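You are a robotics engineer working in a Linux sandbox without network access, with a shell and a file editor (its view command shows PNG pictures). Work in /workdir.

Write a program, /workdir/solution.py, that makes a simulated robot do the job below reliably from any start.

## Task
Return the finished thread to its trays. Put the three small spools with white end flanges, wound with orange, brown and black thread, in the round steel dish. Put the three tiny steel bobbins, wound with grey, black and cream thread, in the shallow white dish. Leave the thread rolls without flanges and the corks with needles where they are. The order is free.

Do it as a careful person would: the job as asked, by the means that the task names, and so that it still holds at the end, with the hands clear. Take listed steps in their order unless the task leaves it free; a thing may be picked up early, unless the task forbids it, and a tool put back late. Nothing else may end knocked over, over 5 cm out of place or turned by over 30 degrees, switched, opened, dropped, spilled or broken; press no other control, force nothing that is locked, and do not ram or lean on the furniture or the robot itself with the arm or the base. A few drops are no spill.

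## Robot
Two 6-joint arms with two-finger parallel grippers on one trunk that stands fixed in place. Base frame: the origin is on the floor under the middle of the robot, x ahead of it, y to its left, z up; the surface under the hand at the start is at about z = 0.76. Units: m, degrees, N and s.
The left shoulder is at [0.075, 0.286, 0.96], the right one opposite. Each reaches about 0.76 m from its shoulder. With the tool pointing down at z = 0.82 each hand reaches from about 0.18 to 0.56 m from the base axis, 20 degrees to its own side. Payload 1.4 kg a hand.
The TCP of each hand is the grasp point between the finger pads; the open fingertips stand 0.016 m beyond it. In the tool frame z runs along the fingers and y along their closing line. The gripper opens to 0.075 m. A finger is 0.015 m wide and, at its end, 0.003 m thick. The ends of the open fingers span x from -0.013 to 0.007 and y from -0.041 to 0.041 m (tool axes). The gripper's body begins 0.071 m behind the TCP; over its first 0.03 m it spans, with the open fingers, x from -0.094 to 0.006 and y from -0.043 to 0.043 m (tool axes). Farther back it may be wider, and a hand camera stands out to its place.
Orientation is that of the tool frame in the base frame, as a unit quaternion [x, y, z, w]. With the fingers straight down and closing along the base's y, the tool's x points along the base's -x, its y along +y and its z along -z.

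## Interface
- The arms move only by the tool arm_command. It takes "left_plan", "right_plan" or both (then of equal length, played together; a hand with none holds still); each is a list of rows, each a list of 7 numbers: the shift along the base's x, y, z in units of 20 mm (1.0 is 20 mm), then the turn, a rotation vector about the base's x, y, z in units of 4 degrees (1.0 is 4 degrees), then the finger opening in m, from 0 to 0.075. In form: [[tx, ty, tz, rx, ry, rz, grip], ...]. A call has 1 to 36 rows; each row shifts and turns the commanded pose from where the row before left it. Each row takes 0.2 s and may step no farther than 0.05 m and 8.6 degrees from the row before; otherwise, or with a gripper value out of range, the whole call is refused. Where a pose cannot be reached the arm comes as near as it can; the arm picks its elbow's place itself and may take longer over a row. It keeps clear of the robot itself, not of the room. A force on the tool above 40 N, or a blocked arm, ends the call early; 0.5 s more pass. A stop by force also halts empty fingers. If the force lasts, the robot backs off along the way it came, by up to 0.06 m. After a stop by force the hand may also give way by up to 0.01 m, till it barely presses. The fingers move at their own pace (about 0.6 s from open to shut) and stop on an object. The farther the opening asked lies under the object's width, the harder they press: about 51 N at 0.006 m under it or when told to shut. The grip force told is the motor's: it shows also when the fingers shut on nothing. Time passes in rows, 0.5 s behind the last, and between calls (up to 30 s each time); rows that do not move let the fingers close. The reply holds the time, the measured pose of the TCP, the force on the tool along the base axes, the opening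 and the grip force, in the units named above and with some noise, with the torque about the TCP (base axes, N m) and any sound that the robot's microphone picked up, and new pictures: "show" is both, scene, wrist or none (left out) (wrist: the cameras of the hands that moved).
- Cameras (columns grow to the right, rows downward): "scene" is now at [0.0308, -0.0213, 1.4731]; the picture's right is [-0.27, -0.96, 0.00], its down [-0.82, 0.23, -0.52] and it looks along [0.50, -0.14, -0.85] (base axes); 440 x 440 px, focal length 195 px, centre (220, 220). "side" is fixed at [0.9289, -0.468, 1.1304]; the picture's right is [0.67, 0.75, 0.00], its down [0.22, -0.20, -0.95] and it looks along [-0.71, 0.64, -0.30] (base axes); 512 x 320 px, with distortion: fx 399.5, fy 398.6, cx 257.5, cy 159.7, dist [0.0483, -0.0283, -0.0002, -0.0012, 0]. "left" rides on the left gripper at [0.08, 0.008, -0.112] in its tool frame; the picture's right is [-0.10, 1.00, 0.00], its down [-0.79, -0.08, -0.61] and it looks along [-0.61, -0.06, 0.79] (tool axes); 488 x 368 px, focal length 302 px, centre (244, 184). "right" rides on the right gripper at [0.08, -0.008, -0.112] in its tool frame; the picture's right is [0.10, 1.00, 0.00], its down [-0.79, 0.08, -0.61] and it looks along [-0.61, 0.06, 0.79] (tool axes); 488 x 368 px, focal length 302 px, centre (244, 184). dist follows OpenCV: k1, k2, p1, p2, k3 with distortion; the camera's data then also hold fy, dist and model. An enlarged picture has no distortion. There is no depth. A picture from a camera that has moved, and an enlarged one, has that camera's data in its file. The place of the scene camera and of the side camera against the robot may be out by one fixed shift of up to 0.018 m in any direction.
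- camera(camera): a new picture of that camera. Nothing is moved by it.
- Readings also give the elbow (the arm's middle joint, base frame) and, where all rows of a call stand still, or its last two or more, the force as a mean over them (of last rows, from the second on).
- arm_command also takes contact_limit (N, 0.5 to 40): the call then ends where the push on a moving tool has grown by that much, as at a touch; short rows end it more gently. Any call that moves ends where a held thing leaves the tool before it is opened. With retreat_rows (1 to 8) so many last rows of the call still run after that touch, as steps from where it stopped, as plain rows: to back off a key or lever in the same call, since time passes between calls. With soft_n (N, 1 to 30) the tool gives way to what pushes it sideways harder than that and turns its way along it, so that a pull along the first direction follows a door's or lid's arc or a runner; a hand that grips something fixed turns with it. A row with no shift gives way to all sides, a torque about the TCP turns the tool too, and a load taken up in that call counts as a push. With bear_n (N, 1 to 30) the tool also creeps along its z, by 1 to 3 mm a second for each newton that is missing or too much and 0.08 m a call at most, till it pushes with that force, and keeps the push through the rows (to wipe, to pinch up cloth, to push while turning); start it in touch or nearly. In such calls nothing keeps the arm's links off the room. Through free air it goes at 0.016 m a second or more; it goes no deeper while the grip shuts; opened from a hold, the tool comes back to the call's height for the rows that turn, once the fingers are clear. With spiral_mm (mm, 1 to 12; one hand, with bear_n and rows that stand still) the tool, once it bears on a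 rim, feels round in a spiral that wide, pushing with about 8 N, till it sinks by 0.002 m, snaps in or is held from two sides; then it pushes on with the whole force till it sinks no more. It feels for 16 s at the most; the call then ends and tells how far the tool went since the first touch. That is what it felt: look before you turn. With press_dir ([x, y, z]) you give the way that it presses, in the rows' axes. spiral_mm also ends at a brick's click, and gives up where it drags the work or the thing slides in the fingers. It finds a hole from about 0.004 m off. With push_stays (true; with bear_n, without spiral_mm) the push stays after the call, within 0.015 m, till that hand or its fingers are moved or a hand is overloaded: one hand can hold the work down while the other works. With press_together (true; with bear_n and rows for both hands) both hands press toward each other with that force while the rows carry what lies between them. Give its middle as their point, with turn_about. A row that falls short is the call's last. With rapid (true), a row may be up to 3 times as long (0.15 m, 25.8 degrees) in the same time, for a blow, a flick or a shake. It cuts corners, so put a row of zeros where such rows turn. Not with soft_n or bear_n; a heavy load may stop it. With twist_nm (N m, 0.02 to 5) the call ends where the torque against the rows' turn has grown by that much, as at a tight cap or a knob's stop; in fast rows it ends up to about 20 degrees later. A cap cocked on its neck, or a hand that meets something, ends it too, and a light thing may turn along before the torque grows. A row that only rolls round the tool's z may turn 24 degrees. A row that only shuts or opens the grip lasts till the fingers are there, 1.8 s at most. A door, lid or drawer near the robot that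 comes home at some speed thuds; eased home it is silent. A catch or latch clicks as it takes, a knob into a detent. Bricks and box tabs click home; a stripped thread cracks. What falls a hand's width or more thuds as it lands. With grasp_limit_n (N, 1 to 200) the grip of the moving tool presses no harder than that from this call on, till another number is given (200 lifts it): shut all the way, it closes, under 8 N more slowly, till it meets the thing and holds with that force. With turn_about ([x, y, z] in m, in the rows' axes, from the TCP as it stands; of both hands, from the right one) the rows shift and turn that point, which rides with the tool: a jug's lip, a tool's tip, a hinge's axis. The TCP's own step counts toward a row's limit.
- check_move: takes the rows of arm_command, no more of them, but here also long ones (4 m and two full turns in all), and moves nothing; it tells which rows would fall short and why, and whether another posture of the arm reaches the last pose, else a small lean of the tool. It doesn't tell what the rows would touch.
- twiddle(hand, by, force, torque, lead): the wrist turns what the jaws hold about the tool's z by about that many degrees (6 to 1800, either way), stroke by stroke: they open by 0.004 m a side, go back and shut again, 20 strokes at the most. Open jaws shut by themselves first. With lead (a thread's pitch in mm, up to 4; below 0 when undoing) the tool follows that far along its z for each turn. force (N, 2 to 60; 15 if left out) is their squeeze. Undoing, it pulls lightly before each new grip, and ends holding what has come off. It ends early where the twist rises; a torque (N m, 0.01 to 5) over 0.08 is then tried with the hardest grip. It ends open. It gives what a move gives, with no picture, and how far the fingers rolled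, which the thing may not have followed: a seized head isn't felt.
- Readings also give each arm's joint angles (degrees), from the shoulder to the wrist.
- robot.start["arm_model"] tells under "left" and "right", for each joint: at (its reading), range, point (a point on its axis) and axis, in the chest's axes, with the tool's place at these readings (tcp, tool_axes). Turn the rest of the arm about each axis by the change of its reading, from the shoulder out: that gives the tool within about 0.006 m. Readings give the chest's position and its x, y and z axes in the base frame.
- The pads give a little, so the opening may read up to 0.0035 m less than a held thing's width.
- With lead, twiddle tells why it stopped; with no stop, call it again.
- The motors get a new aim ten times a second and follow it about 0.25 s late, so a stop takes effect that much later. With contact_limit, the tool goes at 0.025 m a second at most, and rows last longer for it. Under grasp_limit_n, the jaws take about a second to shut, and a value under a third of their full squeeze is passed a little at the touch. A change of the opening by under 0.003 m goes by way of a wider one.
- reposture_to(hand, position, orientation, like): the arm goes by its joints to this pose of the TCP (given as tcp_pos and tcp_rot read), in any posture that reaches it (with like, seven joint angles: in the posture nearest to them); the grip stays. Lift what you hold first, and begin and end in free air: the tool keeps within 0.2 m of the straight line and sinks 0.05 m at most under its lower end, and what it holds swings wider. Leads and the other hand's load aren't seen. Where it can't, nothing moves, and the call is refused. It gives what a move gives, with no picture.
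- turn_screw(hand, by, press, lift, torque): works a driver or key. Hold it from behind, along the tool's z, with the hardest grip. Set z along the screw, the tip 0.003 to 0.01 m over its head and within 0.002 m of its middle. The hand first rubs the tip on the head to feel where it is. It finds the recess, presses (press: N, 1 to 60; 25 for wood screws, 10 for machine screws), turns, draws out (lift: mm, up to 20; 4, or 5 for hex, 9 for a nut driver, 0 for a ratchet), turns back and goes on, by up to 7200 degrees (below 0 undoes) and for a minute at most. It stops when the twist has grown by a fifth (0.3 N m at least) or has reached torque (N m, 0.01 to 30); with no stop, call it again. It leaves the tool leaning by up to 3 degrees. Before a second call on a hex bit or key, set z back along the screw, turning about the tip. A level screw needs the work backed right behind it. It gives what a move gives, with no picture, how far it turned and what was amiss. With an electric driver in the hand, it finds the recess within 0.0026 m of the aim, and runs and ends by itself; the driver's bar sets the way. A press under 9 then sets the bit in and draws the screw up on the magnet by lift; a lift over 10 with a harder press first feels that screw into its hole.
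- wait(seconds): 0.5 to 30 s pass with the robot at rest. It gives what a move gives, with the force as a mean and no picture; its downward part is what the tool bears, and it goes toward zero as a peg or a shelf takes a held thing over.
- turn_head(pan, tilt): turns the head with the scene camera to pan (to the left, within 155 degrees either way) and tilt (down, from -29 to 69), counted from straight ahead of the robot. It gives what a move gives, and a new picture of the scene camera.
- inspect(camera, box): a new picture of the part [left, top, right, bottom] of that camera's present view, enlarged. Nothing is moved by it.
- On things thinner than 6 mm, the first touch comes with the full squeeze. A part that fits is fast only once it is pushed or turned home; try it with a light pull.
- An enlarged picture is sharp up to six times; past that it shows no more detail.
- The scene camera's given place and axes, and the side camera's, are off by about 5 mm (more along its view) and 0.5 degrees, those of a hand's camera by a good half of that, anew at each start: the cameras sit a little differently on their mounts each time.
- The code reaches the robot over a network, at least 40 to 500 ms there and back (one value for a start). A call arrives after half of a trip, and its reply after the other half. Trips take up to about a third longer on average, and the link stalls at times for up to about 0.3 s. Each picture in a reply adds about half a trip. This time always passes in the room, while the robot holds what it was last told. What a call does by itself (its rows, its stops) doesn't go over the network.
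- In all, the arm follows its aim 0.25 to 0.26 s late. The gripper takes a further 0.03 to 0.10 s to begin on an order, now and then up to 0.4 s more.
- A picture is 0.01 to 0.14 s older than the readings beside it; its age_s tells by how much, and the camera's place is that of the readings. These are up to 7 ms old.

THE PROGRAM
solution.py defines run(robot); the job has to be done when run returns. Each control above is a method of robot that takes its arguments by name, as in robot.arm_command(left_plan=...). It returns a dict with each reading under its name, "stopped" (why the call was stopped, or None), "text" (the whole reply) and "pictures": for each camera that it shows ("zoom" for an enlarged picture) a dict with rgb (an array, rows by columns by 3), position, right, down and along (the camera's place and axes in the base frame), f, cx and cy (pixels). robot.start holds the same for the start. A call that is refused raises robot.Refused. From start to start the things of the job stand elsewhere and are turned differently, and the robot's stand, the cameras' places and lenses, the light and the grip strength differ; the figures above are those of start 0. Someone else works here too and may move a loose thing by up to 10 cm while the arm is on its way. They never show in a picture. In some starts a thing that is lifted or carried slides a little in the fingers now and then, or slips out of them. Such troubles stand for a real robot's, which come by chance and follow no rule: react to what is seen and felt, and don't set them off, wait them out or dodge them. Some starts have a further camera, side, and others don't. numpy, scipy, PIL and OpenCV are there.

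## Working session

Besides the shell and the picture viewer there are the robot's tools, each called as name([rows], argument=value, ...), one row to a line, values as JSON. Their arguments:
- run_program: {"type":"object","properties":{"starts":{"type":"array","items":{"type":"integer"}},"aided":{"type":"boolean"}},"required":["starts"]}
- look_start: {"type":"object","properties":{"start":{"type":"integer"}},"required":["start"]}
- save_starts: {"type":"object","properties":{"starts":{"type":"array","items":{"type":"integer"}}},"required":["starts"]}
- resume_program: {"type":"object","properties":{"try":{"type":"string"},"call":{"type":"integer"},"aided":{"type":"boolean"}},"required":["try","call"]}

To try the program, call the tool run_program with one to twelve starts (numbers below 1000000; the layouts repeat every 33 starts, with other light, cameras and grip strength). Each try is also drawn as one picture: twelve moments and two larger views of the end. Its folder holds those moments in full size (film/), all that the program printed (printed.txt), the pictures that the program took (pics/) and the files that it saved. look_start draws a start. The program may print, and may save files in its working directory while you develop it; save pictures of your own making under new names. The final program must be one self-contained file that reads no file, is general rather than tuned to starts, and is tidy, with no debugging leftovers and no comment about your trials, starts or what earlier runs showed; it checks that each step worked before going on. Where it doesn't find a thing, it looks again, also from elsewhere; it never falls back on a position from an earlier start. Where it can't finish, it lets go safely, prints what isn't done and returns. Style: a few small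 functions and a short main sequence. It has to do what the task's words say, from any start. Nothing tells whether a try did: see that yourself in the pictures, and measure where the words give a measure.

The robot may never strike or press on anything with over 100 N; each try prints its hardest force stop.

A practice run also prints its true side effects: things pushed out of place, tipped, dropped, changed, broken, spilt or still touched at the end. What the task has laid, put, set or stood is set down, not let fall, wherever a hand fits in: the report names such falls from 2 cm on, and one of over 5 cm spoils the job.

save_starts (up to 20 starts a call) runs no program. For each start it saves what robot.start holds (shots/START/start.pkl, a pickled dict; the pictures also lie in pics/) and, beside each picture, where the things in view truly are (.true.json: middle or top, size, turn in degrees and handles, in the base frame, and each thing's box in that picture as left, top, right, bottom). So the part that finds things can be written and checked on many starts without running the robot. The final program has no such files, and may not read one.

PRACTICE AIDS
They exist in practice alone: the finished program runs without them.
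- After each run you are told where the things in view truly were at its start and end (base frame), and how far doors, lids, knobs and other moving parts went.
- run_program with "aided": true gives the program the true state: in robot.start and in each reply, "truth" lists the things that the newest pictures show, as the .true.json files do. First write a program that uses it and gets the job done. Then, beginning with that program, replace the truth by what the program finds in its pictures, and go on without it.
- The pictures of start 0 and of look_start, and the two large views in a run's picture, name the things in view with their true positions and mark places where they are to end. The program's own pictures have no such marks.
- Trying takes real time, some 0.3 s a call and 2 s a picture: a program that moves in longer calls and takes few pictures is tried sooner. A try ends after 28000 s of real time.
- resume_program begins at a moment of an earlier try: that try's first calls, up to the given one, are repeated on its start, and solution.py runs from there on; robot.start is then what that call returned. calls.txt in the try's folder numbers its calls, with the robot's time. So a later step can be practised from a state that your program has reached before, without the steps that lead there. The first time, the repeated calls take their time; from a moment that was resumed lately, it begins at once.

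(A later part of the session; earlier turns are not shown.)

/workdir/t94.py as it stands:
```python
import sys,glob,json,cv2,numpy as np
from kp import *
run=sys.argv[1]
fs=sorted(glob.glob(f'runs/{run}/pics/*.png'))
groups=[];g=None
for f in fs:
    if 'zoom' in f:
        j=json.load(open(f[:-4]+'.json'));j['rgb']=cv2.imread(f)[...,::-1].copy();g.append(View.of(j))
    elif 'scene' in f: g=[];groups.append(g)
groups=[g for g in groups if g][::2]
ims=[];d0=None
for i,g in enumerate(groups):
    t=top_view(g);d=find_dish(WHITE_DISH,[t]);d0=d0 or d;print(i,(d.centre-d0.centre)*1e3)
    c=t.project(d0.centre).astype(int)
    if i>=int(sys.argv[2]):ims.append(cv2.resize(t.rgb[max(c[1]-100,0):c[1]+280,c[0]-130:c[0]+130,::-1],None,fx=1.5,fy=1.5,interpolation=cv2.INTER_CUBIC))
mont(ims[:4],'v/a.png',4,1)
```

run_program(starts=[420156,197759,358471,347648,126847,94277,595812,842093,281539,577422])

```text
start 420156: the program ran to its end; ended at 681 s after 300 calls; force stops 0; side effects: none; picture: runs/068_start420156/film.png
truly, at the start (base frame, m): thread spool middle [0.382, -0.053, 0.777], turned -96.0 degrees; bobbin dish middle [0.455, 0.08, 0.781], turned -90.0 degrees; thread spool middle [0.526, -0.048, 0.777], turned -94.0 degrees; thread spool middle [0.461, -0.053, 0.777], turned -96.0 degrees; bobbin middle [0.527, -0.156, 0.77], turned -86.0 degrees; button dish middle [0.59, 0.06, 0.772], turned -90.0 degrees; bobbin middle [0.491, -0.154, 0.77], turned -75.0 degrees; bobbin middle [0.419, -0.139, 0.766], turned 147.0 degrees; sewing needle middle [0.346, -0.161, 0.787], turned 56.0 degrees; sewing needle middle [0.344, -0.166, 0.781], turned 56.0 degrees; sewing needle middle [0.339, -0.171, 0.779], turned 57.0 degrees; sewing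 needle middle [0.341, -0.152, 0.785], turned 57.0 degrees; sewing needle middle [0.345, -0.158, 0.78], turned 56.0 degrees; sewing needle middle [0.339, -0.162, 0.774], turned 57.0 degrees; printed needle cork middle [0.295, -0.161, 0.775], turned 64.0 degrees; sewing needle middle [0.344, -0.148, 0.777], turned 57.0 degrees
truly, at the end (base frame, m): thread spool middle [0.423, 0.076, 0.791], turned 15.0 degrees; bobbin dish middle [0.455, 0.08, 0.781], turned -90.0 degrees; thread spool middle [0.474, 0.066, 0.791], turned 76.0 degrees; thread spool middle [0.46, 0.114, 0.791], turned -65.0 degrees; bobbin middle [0.568, 0.054, 0.774], turned 114.0 degrees; button dish middle [0.588, 0.069, 0.772], turned -113.0 degrees; bobbin middle [0.607, 0.082, 0.774], turned -24.0 degrees; bobbin middle [0.597, 0.05, 0.774], turned 122.0 degrees; zip pull middle [0.323, -0.391, 0.765], turned to -0.0 degrees (shut 0.0, open 165.0); zip tape middle [0.354, -0.361, 0.763], turned to -0.0 degrees (shut 0.0, open 100.0); zip slider middle [0.312, -0.391, 0.762], slid to -0.0 (shut 0.0, open 0.312); bag lining middle [0.384, 0.366, 0.775], its own corners [[0.277, 0.485, 0.774], [0.282, 0.253, 0.774], [0.475, 0.252, 0.776], [0.47, 0.485, 0.776]], 100% lying open; zip tape middle [0.286, -0.359, 0.764], turned to 0.0 degrees (shut 0.0, open 100.0); zip tape middle [0.309, -0.392, 0.762], turned to 0.0 degrees (shut 0.0, open 100.0); zip tape middle [0.351, -0.339, 0.762], turned to 0.0 degrees (shut 0.0, open 100.0); zip tape middle [0.29, -0.335, 0.763], turned to -0.0 degrees (shut 0.0, open 100.0)
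truly, parts that move: zip pull turns from 0 (shut) to 165 (open) degrees: -0 at the start, -0 to -0 on the way, -0 at the end; zip tape turns from 0 (shut) to 100 (open) degrees: -0 at the start, -0 to -0 on the way, -0 at the end; zip slider slides from 0 (shut) to 312 (open) mm: -0 at the start, -0 to -0 on the way, -0 at the end; zip tape turns from 0 (shut) to 100 (open) degrees: 0 at the start, 0 to 0 on the way, 0 at the end; zip tape turns from 0 (shut) to 100 (open) degrees: 0 at the start, 0 to 0 on the way, 0 at the end; zip tape turns from 0 (shut) to 100 (open) degrees: 0 at the start, 0 to 0 on the way, 0 at the end; zip tape turns from 0 (shut) to 100 (open) degrees: 0 at the start, 0 to 0 on the way, 0 at the end; zip tape turns from 0 (shut) to 100 (open) degrees: -0 at the start, -0 to -0 on the way, -0 at the end
Done: all spools and bobbins are in their dishes

start 197759: the program ran to its end; ended at 739 s after 297 calls; force stops 0; side effects: none; picture: runs/068_start197759/film.png
truly, at the start (base frame, m): thread spool middle [0.332, -0.003, 0.777], turned -96.0 degrees; bobbin dish middle [0.405, 0.13, 0.781], turned -90.0 degrees; thread spool middle [0.476, 0.002, 0.777], turned -94.0 degrees; thread spool middle [0.411, -0.003, 0.777], turned -96.0 degrees; bobbin middle [0.477, -0.106, 0.77], turned -86.0 degrees; button dish middle [0.54, 0.11, 0.772], turned -90.0 degrees; bobbin middle [0.441, -0.104, 0.77], turned -75.0 degrees; bobbin middle [0.372, -0.1, 0.766], turned -96.0 degrees; sewing needle middle [0.296, -0.111, 0.787], turned 56.0 degrees; sewing needle middle [0.291, -0.102, 0.785], turned 57.0 degrees; sewing needle middle [0.294, -0.116, 0.781], turned 56.0 degrees; sewing needle middle [0.295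, -0.108, 0.78], turned 56.0 degrees; sewing needle middle [0.289, -0.121, 0.779], turned 57.0 degrees; sewing needle middle [0.294, -0.098, 0.777], turned 57.0 degrees; sewing needle middle [0.289, -0.112, 0.774], turned 57.0 degrees; sewing needle middle [0.358, -0.054, 0.785], turned 43.0 degrees
truly, at the end (base frame, m): thread spool middle [0.39, 0.098, 0.791], turned -120.0 degrees; bobbin dish middle [0.405, 0.13, 0.781], turned -90.0 degrees; thread spool middle [0.391, 0.151, 0.791], turned -159.0 degrees; thread spool middle [0.437, 0.124, 0.791], turned -45.0 degrees; bobbin middle [0.531, 0.097, 0.779], turned 115.0 degrees; button dish middle [0.54, 0.11, 0.772], turned -90.0 degrees; bobbin middle [0.553, 0.119, 0.778], turned 98.0 degrees; bobbin middle [0.525, 0.118, 0.774], turned -40.0 degrees; bag lining middle [0.334, 0.416, 0.775], its own corners [[0.227, 0.535, 0.774], [0.232, 0.303, 0.774], [0.425, 0.302, 0.776], [0.42, 0.535, 0.776]], 100% lying open; felt-covered pressing board middle [0.33, 0.42, 0.767], turned -90.0 degrees; zip tape middle [0.319, -0.344, 0.761], turned to 0.0 degrees (shut 0.0, open 100.0); zip tape middle [0.379, -0.352, 0.762], turned to -0.0 degrees (shut 0.0, open 100.0); zip pull middle [0.273, -0.341, 0.765], turned to -0.0 degrees (shut 0.0, open 165.0); fine metal zip middle [0.367, -0.311, 0.764], turned -90.0 degrees; zip tape middle [0.304, -0.311, 0.763], turned to -0.0 degrees (shut 0.0, open 100.0); zip tape middle [0.259, -0.342, 0.762], turned to 0.0 degrees (shut 0.0, open 100.0)
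truly, parts that move: zip tape turns from 0 (shut) to 100 (open) degrees: 0 at the start, 0 to 0 on the way, 0 at the end; zip tape turns from 0 (shut) to 100 (open) degrees: -0 at the start, -0 to -0 on the way, -0 at the end; zip tape turns from 0 (shut) to 100 (open) degrees: -0 at the start, -0 to -0 on the way, -0 at the end; zip tape turns from 0 (shut) to 100 (open) degrees: 0 at the start, 0 to 0 on the way, 0 at the end; zip tape turns from 0 (shut) to 100 (open) degrees: -0 at the start, -0 to -0 on the way, -0 at the end; zip pull turns from 0 (shut) to 165 (open) degrees: -0 at the start, -0 to -0 on the way, -0 at the end; zip slider slides from 0 (shut) to 312 (open) mm: -0 at the start, -0 to -0 on the way, -0 at the end; zip tape turns from 0 (shut) to 100 (open) degrees: 0.8 at the start, 0.8 to 0.8 on the way, 0.8 at the end
Done: all spools and bobbins are in their dishes

start 358471: the program ran to its end; ended at 631 s after 285 calls; force stops 0; side effects: none; picture: runs/068_start358471/film.png
truly, at the start (base frame, m): thread spool middle [0.282, -0.003, 0.777], turned -96.0 degrees; bobbin dish middle [0.355, 0.13, 0.781], turned -90.0 degrees; thread spool middle [0.426, 0.002, 0.777], turned -94.0 degrees; thread spool middle [0.361, -0.003, 0.777], turned -96.0 degrees; bobbin middle [0.427, -0.106, 0.77], turned -86.0 degrees; button dish middle [0.49, 0.11, 0.772], turned -90.0 degrees; bobbin middle [0.391, -0.104, 0.77], turned -75.0 degrees; bobbin middle [0.345, -0.109, 0.766], turned -77.0 degrees; sewing needle middle [0.308, -0.054, 0.785], turned 43.0 degrees; sewing needle middle [0.308, -0.048, 0.785], turned 43.0 degrees; sewing needle middle [0.303, -0.05, 0.779], turned 46.0 degrees; sewing needle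 middle [0.307, -0.056, 0.775], turned 42.0 degrees; sewing needle middle [0.309, -0.044, 0.777], turned 43.0 degrees; zip tape middle [0.32, -0.139, 0.762], turned to -0.5 degrees (shut 0.0, open 100.0); plain needle cork middle [0.267, -0.05, 0.774], turned 52.0 degrees; zip tape middle [0.373, -0.134, 0.764], turned to 0.8 degrees (shut 0.0, open 100.0)
truly, at the end (base frame, m): thread spool middle [0.338, 0.098, 0.791], turned -120.0 degrees; bobbin dish middle [0.355, 0.13, 0.781], turned -90.0 degrees; thread spool middle [0.343, 0.154, 0.791], turned -139.0 degrees; thread spool middle [0.386, 0.119, 0.791], turned -35.0 degrees; bobbin middle [0.479, 0.117, 0.778], turned 2.0 degrees; button dish middle [0.49, 0.11, 0.772], turned -90.0 degrees; bobbin middle [0.509, 0.117, 0.779], turned 23.0 degrees; bobbin middle [0.475, 0.098, 0.774], turned -15.0 degrees; bag lining middle [0.284, 0.416, 0.775], its own corners [[0.177, 0.535, 0.774], [0.182, 0.303, 0.774], [0.375, 0.302, 0.776], [0.37, 0.535, 0.776]], 100% lying open; zip tape middle [0.329, -0.351, 0.762], turned to -0.0 degrees (shut 0.0, open 100.0); fine metal zip middle [0.317, -0.311, 0.764], turned -90.0 degrees; felt-covered pressing board middle [0.28, 0.42, 0.767], turned -90.0 degrees; zip pull middle [0.378, -0.319, 0.768], turned to -0.0 degrees (shut 0.0, open 165.0); zip tape middle [0.269, -0.344, 0.761], turned to 0.0 degrees (shut 0.0, open 100.0); zip tape middle [0.378, -0.321, 0.765], turned to -0.1 degrees (shut 0.0, open 100.0); zip tape middle [0.313, -0.293, 0.762], turned to -0.0 degrees (shut 0.0, open 100.0)
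truly, parts that move: zip tape turns from 0 (shut) to 100 (open) degrees: -0.5 at the start, -0.6 to -0.5 on the way, -0.6 at the end; zip tape turns from 0 (shut) to 100 (open) degrees: 0.8 at the start, 0.4 to 1.4 on the way, 1.4 at the end; zip tape turns from 0 (shut) to 100 (open) degrees: -0.5 at the start, -0.5 to -0.5 on the way, -0.5 at the end; zip tape turns from 0 (shut) to 100 (open) degrees: -0 at the start, -0 to -0 on the way, -0 at the end; zip pull turns from 0 (shut) to 165 (open) degrees: -0 at the start, -0 to -0 on the way, -0 at the end; zip tape turns from 0 (shut) to 100 (open) degrees: -0.1 at the start, -0.1 to -0.1 on the way, -0.1 at the end; zip tape turns from 0 (shut) to 100 (open) degrees: 0 at the start, 0 to 0 on the way, 0 at the end; zip tape turns from 0 (shut) to 100 (open) degrees: -0 at the start, -0 to -0 on the way, -0 at the end
Done: all spools and bobbins are in their dishes

start 347648: the program ran to its end; ended at 726 s after 294 calls; force stops 0; side effects: none; picture: runs/068_start347648/film.png
truly, at the start (base frame, m): thread spool middle [0.332, 0.047, 0.777], turned -96.0 degrees; bobbin dish middle [0.405, 0.18, 0.781], turned -90.0 degrees; thread spool middle [0.476, 0.052, 0.777], turned -94.0 degrees; thread spool middle [0.411, 0.047, 0.777], turned -96.0 degrees; bobbin middle [0.477, -0.056, 0.77], turned -86.0 degrees; button dish middle [0.54, 0.16, 0.772], turned -90.0 degrees; bobbin middle [0.441, -0.054, 0.77], turned -75.0 degrees; bobbin middle [0.398, -0.056, 0.766], turned 5.0 degrees; sewing needle middle [0.296, -0.061, 0.787], turned 56.0 degrees; sewing needle middle [0.292, -0.052, 0.785], turned 57.0 degrees; sewing needle middle [0.294, -0.066, 0.781], turned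 56.0 degrees; sewing needle middle [0.295, -0.058, 0.78], turned 56.0 degrees; sewing needle middle [0.289, -0.071, 0.779], turned 57.0 degrees; printed needle cork middle [0.245, -0.061, 0.775], turned 64.0 degrees; sewing needle middle [0.294, -0.048, 0.777], turned 57.0 degrees; sewing needle middle [0.29, -0.062, 0.774], turned 57.0 degrees
truly, at the end (base frame, m): thread spool middle [0.363, 0.19, 0.791], turned 169.0 degrees; bobbin dish middle [0.405, 0.18, 0.781], turned -90.0 degrees; thread spool middle [0.406, 0.151, 0.791], turned -105.0 degrees; thread spool middle [0.412, 0.216, 0.791], turned 49.0 degrees; bobbin middle [0.522, 0.165, 0.778], turned -37.0 degrees; button dish middle [0.54, 0.16, 0.772], turned -90.0 degrees; bobbin middle [0.547, 0.149, 0.778], turned 89.0 degrees; bobbin middle [0.538, 0.18, 0.774], turned -116.0 degrees; zip tape middle [0.319, -0.294, 0.761], turned to 0.0 degrees (shut 0.0, open 100.0); zip tape middle [0.379, -0.301, 0.762], turned to -0.0 degrees (shut 0.0, open 100.0); zip pull middle [0.273, -0.291, 0.765], turned to -0.0 degrees (shut 0.0, open 165.0); bag lining middle [0.334, 0.466, 0.775], its own corners [[0.227, 0.585, 0.774], [0.232, 0.353, 0.774], [0.425, 0.352, 0.776], [0.42, 0.585, 0.776]], 100% lying open; zip tape middle [0.259, -0.291, 0.762], turned to 0.0 degrees (shut 0.0, open 100.0); stiff leather panel middle [0.26, -0.465, 0.761], turned -87.0 degrees; felt-covered pressing board middle [0.33, 0.47, 0.767], turned -90.0 degrees; zip tape middle [0.304, -0.261, 0.763], turned to -0.0 degrees (shut 0.0, open 100.0)
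truly, parts that move: zip tape turns from 0 (shut) to 100 (open) degrees: 0 at the start, 0 to 0 on the way, 0 at the end; zip tape turns from 0 (shut) to 100 (open) degrees: -0 at the start, -0 to -0 on the way, -0 at the end; zip pull turns from 0 (shut) to 165 (open) degrees: -0 at the start, -0 to -0 on the way, -0 at the end; zip slider slides from 0 (shut) to 312 (open) mm: -0 at the start, -0 to -0 on the way, -0 at the end; zip tape turns from 0 (shut) to 100 (open) degrees: 0 at the start, 0 to 0 on the way, 0 at the end; zip tape turns from 0 (shut) to 100 (open) degrees: 0 at the start, 0 to 0 on the way, 0 at the end; zip tape turns from 0 (shut) to 100 (open) degrees: -0 at the start, -0 to -0 on the way, -0 at the end; zip tape turns from 0 (shut) to 100 (open) degrees: -0.2 at the start, -0.2 to -0.2 on the way, -0.2 at the end
Done: all spools and bobbins are in their dishes

start 126847: the program ran to its end; ended at 738 s after 287 calls; force stops 0; side effects: none; picture: runs/068_start126847/film.png
truly, at the start (base frame, m): thread spool middle [0.282, -0.053, 0.777], turned -96.0 degrees; bobbin dish middle [0.355, 0.08, 0.781], turned -90.0 degrees; thread spool middle [0.426, -0.048, 0.777], turned -94.0 degrees; thread spool middle [0.361, -0.053, 0.777], turned -96.0 degrees; bobbin middle [0.427, -0.156, 0.77], turned -86.0 degrees; button dish middle [0.49, 0.06, 0.772], turned -90.0 degrees; bobbin middle [0.391, -0.154, 0.77], turned -75.0 degrees; bobbin middle [0.322, -0.148, 0.766], turned 143.0 degrees; zip pull middle [0.362, -0.212, 0.766], turned to -0.0 degrees (shut 0.0, open 165.0); sewing needle middle [0.246, -0.161, 0.787], turned 56.0 degrees; zip tape middle [0.351, -0.23, 0.762], turned to -0.7 degrees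 (shut 0.0, open 100.0); zip tape middle [0.295, -0.227, 0.762], turned to 0.6 degrees (shut 0.0, open 100.0); zip tape middle [0.32, -0.189, 0.762], turned to -0.5 degrees (shut 0.0, open 100.0); zip tape middle [0.302, -0.247, 0.761], turned to -0.0 degrees (shut 0.0, open 100.0); sewing needle middle [0.244, -0.166, 0.781], turned 56.0 degrees; zip slider middle [0.375, -0.213, 0.763], slid to 0.0 (shut 0.0, open 0.179)
truly, at the end (base frame, m): thread spool middle [0.323, 0.104, 0.791], turned 138.0 degrees; bobbin dish middle [0.355, 0.08, 0.781], turned -90.0 degrees; thread spool middle [0.381, 0.083, 0.791], turned -39.0 degrees; thread spool middle [0.337, 0.051, 0.791], turned -131.0 degrees; bobbin middle [0.467, 0.062, 0.779], turned 175.0 degrees; button dish middle [0.49, 0.06, 0.772], turned -90.0 degrees; bobbin middle [0.504, 0.077, 0.779], turned 123.0 degrees; bobbin middle [0.503, 0.041, 0.774], turned 125.0 degrees; bag lining middle [0.284, 0.366, 0.775], its own corners [[0.177, 0.485, 0.774], [0.182, 0.253, 0.774], [0.375, 0.252, 0.776], [0.37, 0.485, 0.776]], 100% lying open; fine metal zip middle [0.317, -0.361, 0.764], turned -90.0 degrees; zip pull middle [0.378, -0.369, 0.768], turned to -0.0 degrees (shut 0.0, open 165.0); zip tape middle [0.312, -0.343, 0.762], turned to -0.0 degrees (shut 0.0, open 100.0); long two-way metal zip middle [0.352, -0.332, 0.761], turned -90.0 degrees; zip tape middle [0.378, -0.371, 0.765], turned to -0.1 degrees (shut 0.0, open 100.0); felt-covered pressing board middle [0.28, 0.37, 0.767], turned -90.0 degrees; ring-pull zip middle [0.374, -0.349, 0.763], turned -90.0 degrees
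truly, parts that move: zip pull turns from 0 (shut) to 165 (open) degrees: -0 at the start, -0 to -0 on the way, -0 at the end; zip tape turns from 0 (shut) to 100 (open) degrees: -0.7 at the start, -0.7 to -0.7 on the way, -0.7 at the end; zip tape turns from 0 (shut) to 100 (open) degrees: 0.6 at the start, 0.6 to 0.6 on the way, 0.6 at the end; zip tape turns from 0 (shut) to 100 (open) degrees: -0.5 at the start, -0.5 to -0.5 on the way, -0.5 at the end; zip tape turns from 0 (shut) to 100 (open) degrees: -0 at the start, -0 to -0 on the way, -0 at the end; zip slider slides from 0 (shut) to 179 (open) mm: 0 at the start, 0 to 0 on the way, 0 at the end; zip tape turns from 0 (shut) to 100 (open) degrees: -0 at the start, -0 to -0 on the way, -0 at the end; zip tape turns from 0 (shut) to 100 (open) degrees: -0 at the start, -0 to -0 on the way, -0 at the end
Done: all spools and bobbins are in their dishes

start 94277: the program ran to its end; ended at 693 s after 284 calls; force stops 0; side effects: none; picture: runs/068_start94277/film.png
truly, at the start (base frame, m): thread spool middle [0.282, 0.047, 0.777], turned -96.0 degrees; bobbin dish middle [0.355, 0.18, 0.781], turned -90.0 degrees; thread spool middle [0.426, 0.052, 0.777], turned -94.0 degrees; thread spool middle [0.361, 0.047, 0.777], turned -96.0 degrees; bobbin middle [0.427, -0.056, 0.77], turned -86.0 degrees; button dish middle [0.49, 0.16, 0.772], turned -90.0 degrees; bobbin middle [0.391, -0.054, 0.77], turned -75.0 degrees; bobbin middle [0.319, -0.045, 0.766], turned 178.0 degrees; sewing needle middle [0.246, -0.061, 0.787], turned 56.0 degrees; sewing needle middle [0.242, -0.052, 0.785], turned 57.0 degrees; sewing needle middle [0.244, -0.066, 0.781], turned 56.0 degrees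; sewing needle middle [0.245, -0.058, 0.78], turned 56.0 degrees; sewing needle middle [0.239, -0.071, 0.779], turned 57.0 degrees; sewing needle middle [0.244, -0.048, 0.777], turned 57.0 degrees; sewing needle middle [0.308, -0.004, 0.785], turned 43.0 degrees; sewing needle middle [0.308, 0.002, 0.785], turned 43.0 degrees
truly, at the end (base frame, m): thread spool middle [0.329, 0.153, 0.791], turned 57.0 degrees; bobbin dish middle [0.355, 0.18, 0.781], turned -90.0 degrees; thread spool middle [0.383, 0.184, 0.791], turned 167.0 degrees; thread spool middle [0.335, 0.209, 0.791], turned 159.0 degrees; bobbin middle [0.474, 0.166, 0.778], turned -53.0 degrees; button dish middle [0.49, 0.16, 0.772], turned -90.0 degrees; bobbin middle [0.503, 0.148, 0.778], turned -116.0 degrees; bobbin middle [0.491, 0.179, 0.774], turned -44.0 degrees; zip tape middle [0.329, -0.302, 0.762], turned to -0.0 degrees (shut 0.0, open 100.0); two-way coil zip middle [0.387, -0.31, 0.764], turned -90.0 degrees; zip tape middle [0.269, -0.294, 0.761], turned to 0.0 degrees (shut 0.0, open 100.0); fine metal zip middle [0.317, -0.261, 0.764], turned -90.0 degrees; zip pull middle [0.378, -0.269, 0.768], turned to -0.0 degrees (shut 0.0, open 165.0); zip tape middle [0.378, -0.271, 0.765], turned to -0.1 degrees (shut 0.0, open 100.0); stiff leather panel middle [0.37, -0.465, 0.761], turned -92.0 degrees; zip slider middle [0.385, -0.27, 0.765], slid to 0.0 (shut 0.0, open 0.176)
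truly, parts that move: zip tape turns from 0 (shut) to 100 (open) degrees: -0 at the start, -0 to -0 on the way, -0 at the end; zip tape turns from 0 (shut) to 100 (open) degrees: 0 at the start, 0 to 0 on the way, 0 at the end; zip pull turns from 0 (shut) to 165 (open) degrees: -0 at the start, -0 to -0 on the way, -0 at the end; zip tape turns from 0 (shut) to 100 (open) degrees: -0.1 at the start, -0.1 to -0.1 on the way, -0.1 at the end; zip tape turns from 0 (shut) to 100 (open) degrees: -0 at the start, -0.5 to -0 on the way, -0.5 at the end; zip slider slides from 0 (shut) to 176 (open) mm: 0 at the start, 0 to 0 on the way, 0 at the end; zip tape turns from 0 (shut) to 100 (open) degrees: 0.8 at the start, 0.8 to 0.8 on the way, 0.8 at the end; zip tape turns from 0 (shut) to 100 (open) degrees: -0.2 at the start, -0.2 to -0.2 on the way, -0.2 at the end
Done: all spools and bobbins are in their dishes

start 595812: the program ran to its end; ended at 724 s after 299 calls; force stops 0; side effects: none; picture: runs/068_start595812/film.png
truly, at the start (base frame, m): thread spool middle [0.332, -0.003, 0.777], turned -96.0 degrees; bobbin dish middle [0.405, 0.13, 0.781], turned -90.0 degrees; thread spool middle [0.476, 0.002, 0.777], turned -94.0 degrees; thread spool middle [0.411, -0.003, 0.777], turned -96.0 degrees; bobbin middle [0.477, -0.106, 0.77], turned -86.0 degrees; button dish middle [0.54, 0.11, 0.772], turned -90.0 degrees; bobbin middle [0.441, -0.104, 0.77], turned -75.0 degrees; bobbin middle [0.378, -0.087, 0.766], turned 177.0 degrees; sewing needle middle [0.296, -0.111, 0.787], turned 56.0 degrees; sewing needle middle [0.291, -0.102, 0.785], turned 57.0 degrees; sewing needle middle [0.294, -0.116, 0.781], turned 56.0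 degrees; sewing needle middle [0.289, -0.121, 0.779], turned 57.0 degrees; sewing needle middle [0.295, -0.108, 0.78], turned 56.0 degrees; sewing needle middle [0.294, -0.098, 0.777], turned 57.0 degrees; sewing needle middle [0.289, -0.112, 0.774], turned 57.0 degrees; sewing needle middle [0.293, -0.103, 0.772], turned 57.0 degrees
truly, at the end (base frame, m): thread spool middle [0.401, 0.168, 0.791], turned -82.0 degrees; bobbin dish middle [0.405, 0.13, 0.781], turned -90.0 degrees; thread spool middle [0.378, 0.112, 0.791], turned 158.0 degrees; thread spool middle [0.432, 0.122, 0.791], turned -161.0 degrees; bobbin middle [0.527, 0.122, 0.779], turned 118.0 degrees; button dish middle [0.54, 0.11, 0.772], turned -90.0 degrees; bobbin middle [0.558, 0.118, 0.778], turned 93.0 degrees; bobbin middle [0.532, 0.094, 0.774], turned 131.0 degrees; bag lining middle [0.334, 0.416, 0.775], its own corners [[0.227, 0.535, 0.774], [0.232, 0.303, 0.774], [0.425, 0.302, 0.776], [0.42, 0.535, 0.776]], 100% lying open; felt-covered pressing board middle [0.33, 0.42, 0.767], turned -90.0 degrees; zip tape middle [0.319, -0.344, 0.761], turned to 0.0 degrees (shut 0.0, open 100.0); zip tape middle [0.379, -0.352, 0.762], turned to -0.0 degrees (shut 0.0, open 100.0); zip pull middle [0.273, -0.341, 0.765], turned to -0.0 degrees (shut 0.0, open 165.0); fine metal zip middle [0.367, -0.311, 0.764], turned -90.0 degrees; zip tape middle [0.304, -0.311, 0.763], turned to -0.0 degrees (shut 0.0, open 100.0); zip tape middle [0.259, -0.342, 0.762], turned to 0.0 degrees (shut 0.0, open 100.0)
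truly, parts that move: zip tape turns from 0 (shut) to 100 (open) degrees: 0 at the start, 0 to 0 on the way, 0 at the end; zip tape turns from 0 (shut) to 100 (open) degrees: -0 at the start, -0 to -0 on the way, -0 at the end; zip tape turns from 0 (shut) to 100 (open) degrees: -0 at the start, -0 to -0 on the way, -0 at the end; zip tape turns from 0 (shut) to 100 (open) degrees: 0 at the start, 0 to 0 on the way, 0 at the end; zip tape turns from 0 (shut) to 100 (open) degrees: -0 at the start, -0 to -0 on the way, -0 at the end; zip pull turns from 0 (shut) to 165 (open) degrees: -0 at the start, -0 to -0 on the way, -0 at the end; zip slider slides from 0 (shut) to 312 (open) mm: -0 at the start, -0 to -0 on the way, -0 at the end; zip tape turns from 0 (shut) to 100 (open) degrees: 0 at the start, -0.5 to 0 on the way, -0.5 at the end
Done: all spools and bobbins are in their dishes

start 842093: the program ran to its end; ended at 719 s after 286 calls; force stops 0; side effects: none; picture: runs/068_start842093/film.png
truly, at the start (base frame, m): thread spool middle [0.332, 0.047, 0.777], turned -96.0 degrees; bobbin dish middle [0.405, 0.18, 0.781], turned -90.0 degrees; thread spool middle [0.476, 0.052, 0.777], turned -94.0 degrees; thread spool middle [0.411, 0.047, 0.777], turned -96.0 degrees; bobbin middle [0.477, -0.056, 0.77], turned -86.0 degrees; button dish middle [0.54, 0.16, 0.772], turned -90.0 degrees; bobbin middle [0.441, -0.054, 0.77], turned -75.0 degrees; bobbin middle [0.386, -0.059, 0.766], turned -85.0 degrees; sewing needle middle [0.296, -0.061, 0.787], turned 56.0 degrees; sewing needle middle [0.292, -0.052, 0.785], turned 57.0 degrees; sewing needle middle [0.294, -0.066, 0.781], turned 56.0 degrees; sewing needle middle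 [0.289, -0.071, 0.779], turned 57.0 degrees; sewing needle middle [0.295, -0.058, 0.78], turned 56.0 degrees; printed needle cork middle [0.245, -0.061, 0.775], turned 64.0 degrees; sewing needle middle [0.294, -0.048, 0.777], turned 57.0 degrees; sewing needle middle [0.289, -0.062, 0.774], turned 57.0 degrees
truly, at the end (base frame, m): thread spool middle [0.384, 0.142, 0.791], turned -119.0 degrees; bobbin dish middle [0.405, 0.18, 0.781], turned -90.0 degrees; thread spool middle [0.431, 0.177, 0.791], turned -164.0 degrees; thread spool middle [0.374, 0.195, 0.791], turned 119.0 degrees; bobbin middle [0.525, 0.15, 0.779], turned -173.0 degrees; button dish middle [0.54, 0.16, 0.772], turned -90.0 degrees; bobbin middle [0.551, 0.177, 0.778], turned 100.0 degrees; bobbin middle [0.521, 0.17, 0.774], turned -51.0 degrees; zip tape middle [0.319, -0.294, 0.761], turned to 0.0 degrees (shut 0.0, open 100.0); zip tape middle [0.379, -0.302, 0.762], turned to -0.0 degrees (shut 0.0, open 100.0); bag lining middle [0.334, 0.466, 0.775], its own corners [[0.227, 0.585, 0.774], [0.232, 0.353, 0.774], [0.425, 0.352, 0.776], [0.42, 0.585, 0.776]], 100% lying open; zip pull middle [0.273, -0.291, 0.765], turned to -0.0 degrees (shut 0.0, open 165.0); zip tape middle [0.259, -0.292, 0.762], turned to 0.0 degrees (shut 0.0, open 100.0); felt-covered pressing board middle [0.33, 0.47, 0.767], turned -90.0 degrees; zip tape middle [0.304, -0.261, 0.763], turned to -0.0 degrees (shut 0.0, open 100.0); fine metal zip middle [0.367, -0.261, 0.764], turned -90.0 degrees
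truly, parts that move: zip tape turns from 0 (shut) to 100 (open) degrees: 0 at the start, 0 to 0 on the way, 0 at the end; zip tape turns from 0 (shut) to 100 (open) degrees: -0 at the start, -0 to -0 on the way, -0 at the end; zip pull turns from 0 (shut) to 165 (open) degrees: -0 at the start, -0 to -0 on the way, -0 at the end; zip slider slides from 0 (shut) to 312 (open) mm: -0 at the start, -0 to -0 on the way, -0 at the end; zip tape turns from 0 (shut) to 100 (open) degrees: 0 at the start, 0 to 0 on the way, 0 at the end; zip tape turns from 0 (shut) to 100 (open) degrees: -0 at the start, -0 to -0 on the way, -0 at the end; zip tape turns from 0 (shut) to 100 (open) degrees: 0 at the start, -0.2 to 0 on the way, -0.2 at the end; zip tape turns from 0 (shut) to 100 (open) degrees: 0.8 at the start, 0.4 to 0.8 on the way, 0.4 at the end
Done: all spools and bobbins are in their dishes

start 281539: the program ran to its end; ended at 647 s after 297 calls; force stops 0; side effects: none; picture: runs/068_start281539/film.png
truly, at the start (base frame, m): thread spool middle [0.382, -0.003, 0.777], turned -96.0 degrees; bobbin dish middle [0.455, 0.13, 0.781], turned -90.0 degrees; thread spool middle [0.526, 0.002, 0.777], turned -94.0 degrees; thread spool middle [0.461, -0.003, 0.777], turned -96.0 degrees; bobbin middle [0.527, -0.106, 0.77], turned -86.0 degrees; button dish middle [0.59, 0.11, 0.772], turned -90.0 degrees; bobbin middle [0.491, -0.104, 0.77], turned -75.0 degrees; bobbin middle [0.446, -0.107, 0.766], turned 154.0 degrees; sewing needle middle [0.346, -0.111, 0.787], turned 56.0 degrees; sewing needle middle [0.341, -0.102, 0.785], turned 57.0 degrees; sewing needle middle [0.344, -0.116, 0.781], turned 56.0 degrees; sewing needle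 middle [0.339, -0.121, 0.779], turned 57.0 degrees; printed needle cork middle [0.295, -0.111, 0.775], turned 64.0 degrees; sewing needle middle [0.345, -0.108, 0.78], turned 56.0 degrees; sewing needle middle [0.339, -0.112, 0.774], turned 57.0 degrees; sewing needle middle [0.344, -0.098, 0.777], turned 57.0 degrees
truly, at the end (base frame, m): thread spool middle [0.424, 0.112, 0.791], turned 42.0 degrees; bobbin dish middle [0.455, 0.13, 0.781], turned -90.0 degrees; thread spool middle [0.482, 0.121, 0.791], turned -156.0 degrees; thread spool middle [0.447, 0.162, 0.791], turned -49.0 degrees; bobbin middle [0.579, 0.099, 0.779], turned -160.0 degrees; button dish middle [0.59, 0.11, 0.772], turned -90.0 degrees; bobbin middle [0.608, 0.125, 0.778], turned -123.0 degrees; bobbin middle [0.573, 0.117, 0.774], turned 163.0 degrees; zip pull middle [0.323, -0.341, 0.765], turned to -0.0 degrees (shut 0.0, open 165.0); zip slider middle [0.312, -0.341, 0.762], slid to -0.0 (shut 0.0, open 0.312); zip tape middle [0.309, -0.342, 0.762], turned to 0.0 degrees (shut 0.0, open 100.0); zip tape middle [0.369, -0.344, 0.761], turned to 0.0 degrees (shut 0.0, open 100.0); zip tape middle [0.354, -0.311, 0.763], turned to -0.0 degrees (shut 0.0, open 100.0); bag lining middle [0.384, 0.416, 0.775], its own corners [[0.277, 0.535, 0.774], [0.282, 0.303, 0.774], [0.475, 0.302, 0.776], [0.47, 0.535, 0.776]], 100% lying open; zip tape middle [0.286, -0.309, 0.764], turned to 0.0 degrees (shut 0.0, open 100.0); felt-covered pressing board middle [0.38, 0.42, 0.767], turned -90.0 degrees
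truly, parts that move: zip pull turns from 0 (shut) to 165 (open) degrees: -0 at the start, -0 to -0 on the way, -0 at the end; zip slider slides from 0 (shut) to 312 (open) mm: -0 at the start, -0 to -0 on the way, -0 at the end; zip tape turns from 0 (shut) to 100 (open) degrees: 0 at the start, 0 to 0 on the way, 0 at the end; zip tape turns from 0 (shut) to 100 (open) degrees: 0 at the start, 0 to 0 on the way, 0 at the end; zip tape turns from 0 (shut) to 100 (open) degrees: -0 at the start, -0 to -0 on the way, -0 at the end; zip tape turns from 0 (shut) to 100 (open) degrees: 0 at the start, 0 to 0 on the way, 0 at the end; zip tape turns from 0 (shut) to 100 (open) degrees: 0 at the start, -0.2 to 0 on the way, -0.2 at the end; zip tape turns from 0 (shut) to 100 (open) degrees: 0 at the start, 0 to 0 on the way, 0 at the end
Done: all spools and bobbins are in their dishes

start 577422: the program ran to its end; ended at 659 s after 297 calls; force stops 0; side effects: none; picture: runs/068_start577422/film.png
truly, at the start (base frame, m): thread spool middle [0.382, -0.003, 0.777], turned -96.0 degrees; bobbin dish middle [0.455, 0.13, 0.781], turned -90.0 degrees; thread spool middle [0.526, 0.002, 0.777], turned -94.0 degrees; thread spool middle [0.461, -0.003, 0.777], turned -96.0 degrees; bobbin middle [0.527, -0.106, 0.77], turned -86.0 degrees; button dish middle [0.59, 0.11, 0.772], turned -90.0 degrees; bobbin middle [0.491, -0.104, 0.77], turned -75.0 degrees; bobbin middle [0.423, -0.101, 0.766], turned 13.0 degrees; sewing needle middle [0.346, -0.111, 0.787], turned 56.0 degrees; sewing needle middle [0.341, -0.102, 0.785], turned 57.0 degrees; sewing needle middle [0.344, -0.116, 0.781], turned 56.0 degrees; sewing needle middle [0.339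, -0.121, 0.779], turned 57.0 degrees; sewing needle middle [0.345, -0.108, 0.78], turned 56.0 degrees; printed needle cork middle [0.295, -0.111, 0.775], turned 64.0 degrees; sewing needle middle [0.339, -0.112, 0.774], turned 57.0 degrees; sewing needle middle [0.344, -0.098, 0.777], turned 57.0 degrees
truly, at the end (base frame, m): thread spool middle [0.413, 0.144, 0.791], turned 165.0 degrees; bobbin dish middle [0.455, 0.13, 0.781], turned -90.0 degrees; thread spool middle [0.469, 0.105, 0.791], turned -62.0 degrees; thread spool middle [0.464, 0.161, 0.791], turned -91.0 degrees; bobbin middle [0.598, 0.095, 0.779], turned -47.0 degrees; button dish middle [0.59, 0.11, 0.772], turned -90.0 degrees; bobbin middle [0.597, 0.124, 0.779], turned -127.0 degrees; bobbin middle [0.569, 0.116, 0.774], turned 81.0 degrees; zip pull middle [0.323, -0.341, 0.765], turned to -0.0 degrees (shut 0.0, open 165.0); zip slider middle [0.312, -0.341, 0.762], slid to -0.0 (shut 0.0, open 0.312); zip tape middle [0.309, -0.342, 0.762], turned to 0.0 degrees (shut 0.0, open 100.0); zip tape middle [0.369, -0.344, 0.761], turned to 0.0 degrees (shut 0.0, open 100.0); zip tape middle [0.354, -0.311, 0.763], turned to -0.0 degrees (shut 0.0, open 100.0); bag lining middle [0.384, 0.416, 0.775], its own corners [[0.277, 0.535, 0.774], [0.282, 0.303, 0.774], [0.475, 0.302, 0.776], [0.47, 0.535, 0.776]], 100% lying open; zip tape middle [0.286, -0.309, 0.764], turned to 0.0 degrees (shut 0.0, open 100.0); felt-covered pressing board middle [0.38, 0.42, 0.767], turned -90.0 degrees
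truly, parts that move: zip pull turns from 0 (shut) to 165 (open) degrees: -0 at the start, -0 to -0 on the way, -0 at the end; zip slider slides from 0 (shut) to 312 (open) mm: -0 at the start, -0 to -0 on the way, -0 at the end; zip tape turns from 0 (shut) to 100 (open) degrees: 0 at the start, 0 to 0 on the way, 0 at the end; zip tape turns from 0 (shut) to 100 (open) degrees: 0 at the start, 0 to 0 on the way, 0 at the end; zip tape turns from 0 (shut) to 100 (open) degrees: -0 at the start, -0 to -0 on the way, -0 at the end; zip tape turns from 0 (shut) to 100 (open) degrees: 0 at the start, 0 to 0 on the way, 0 at the end; zip tape turns from 0 (shut) to 100 (open) degrees: 0 at the start, 0 to 0 on the way, 0 at the end; zip tape turns from 0 (shut) to 100 (open) degrees: -0 at the start, -0 to -0 on the way, -0 at the end
Done: all spools and bobbins are in their dishes
```

```bash
cd /workdir && cmp core.py solution.py && cmp core_v23.py solution.py && wc -l solution.py && python3 t94.py 068_start420156 3; cat runs/068_start420156/printed.txt | head -50
```

```text
1110 solution.py
0 [0. 0. 0.]
1 [-0.1  0.   0. ]
2 [ 0. -0.  0.]
3 [-0.2  0.   0.1]
4 [-0.4 -0.6 -0. ]
5 [-0.3 -0.6  0. ]
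6 [-2.6  9.1  0. ]
Done: all spools and bobbins are in their dishes
```

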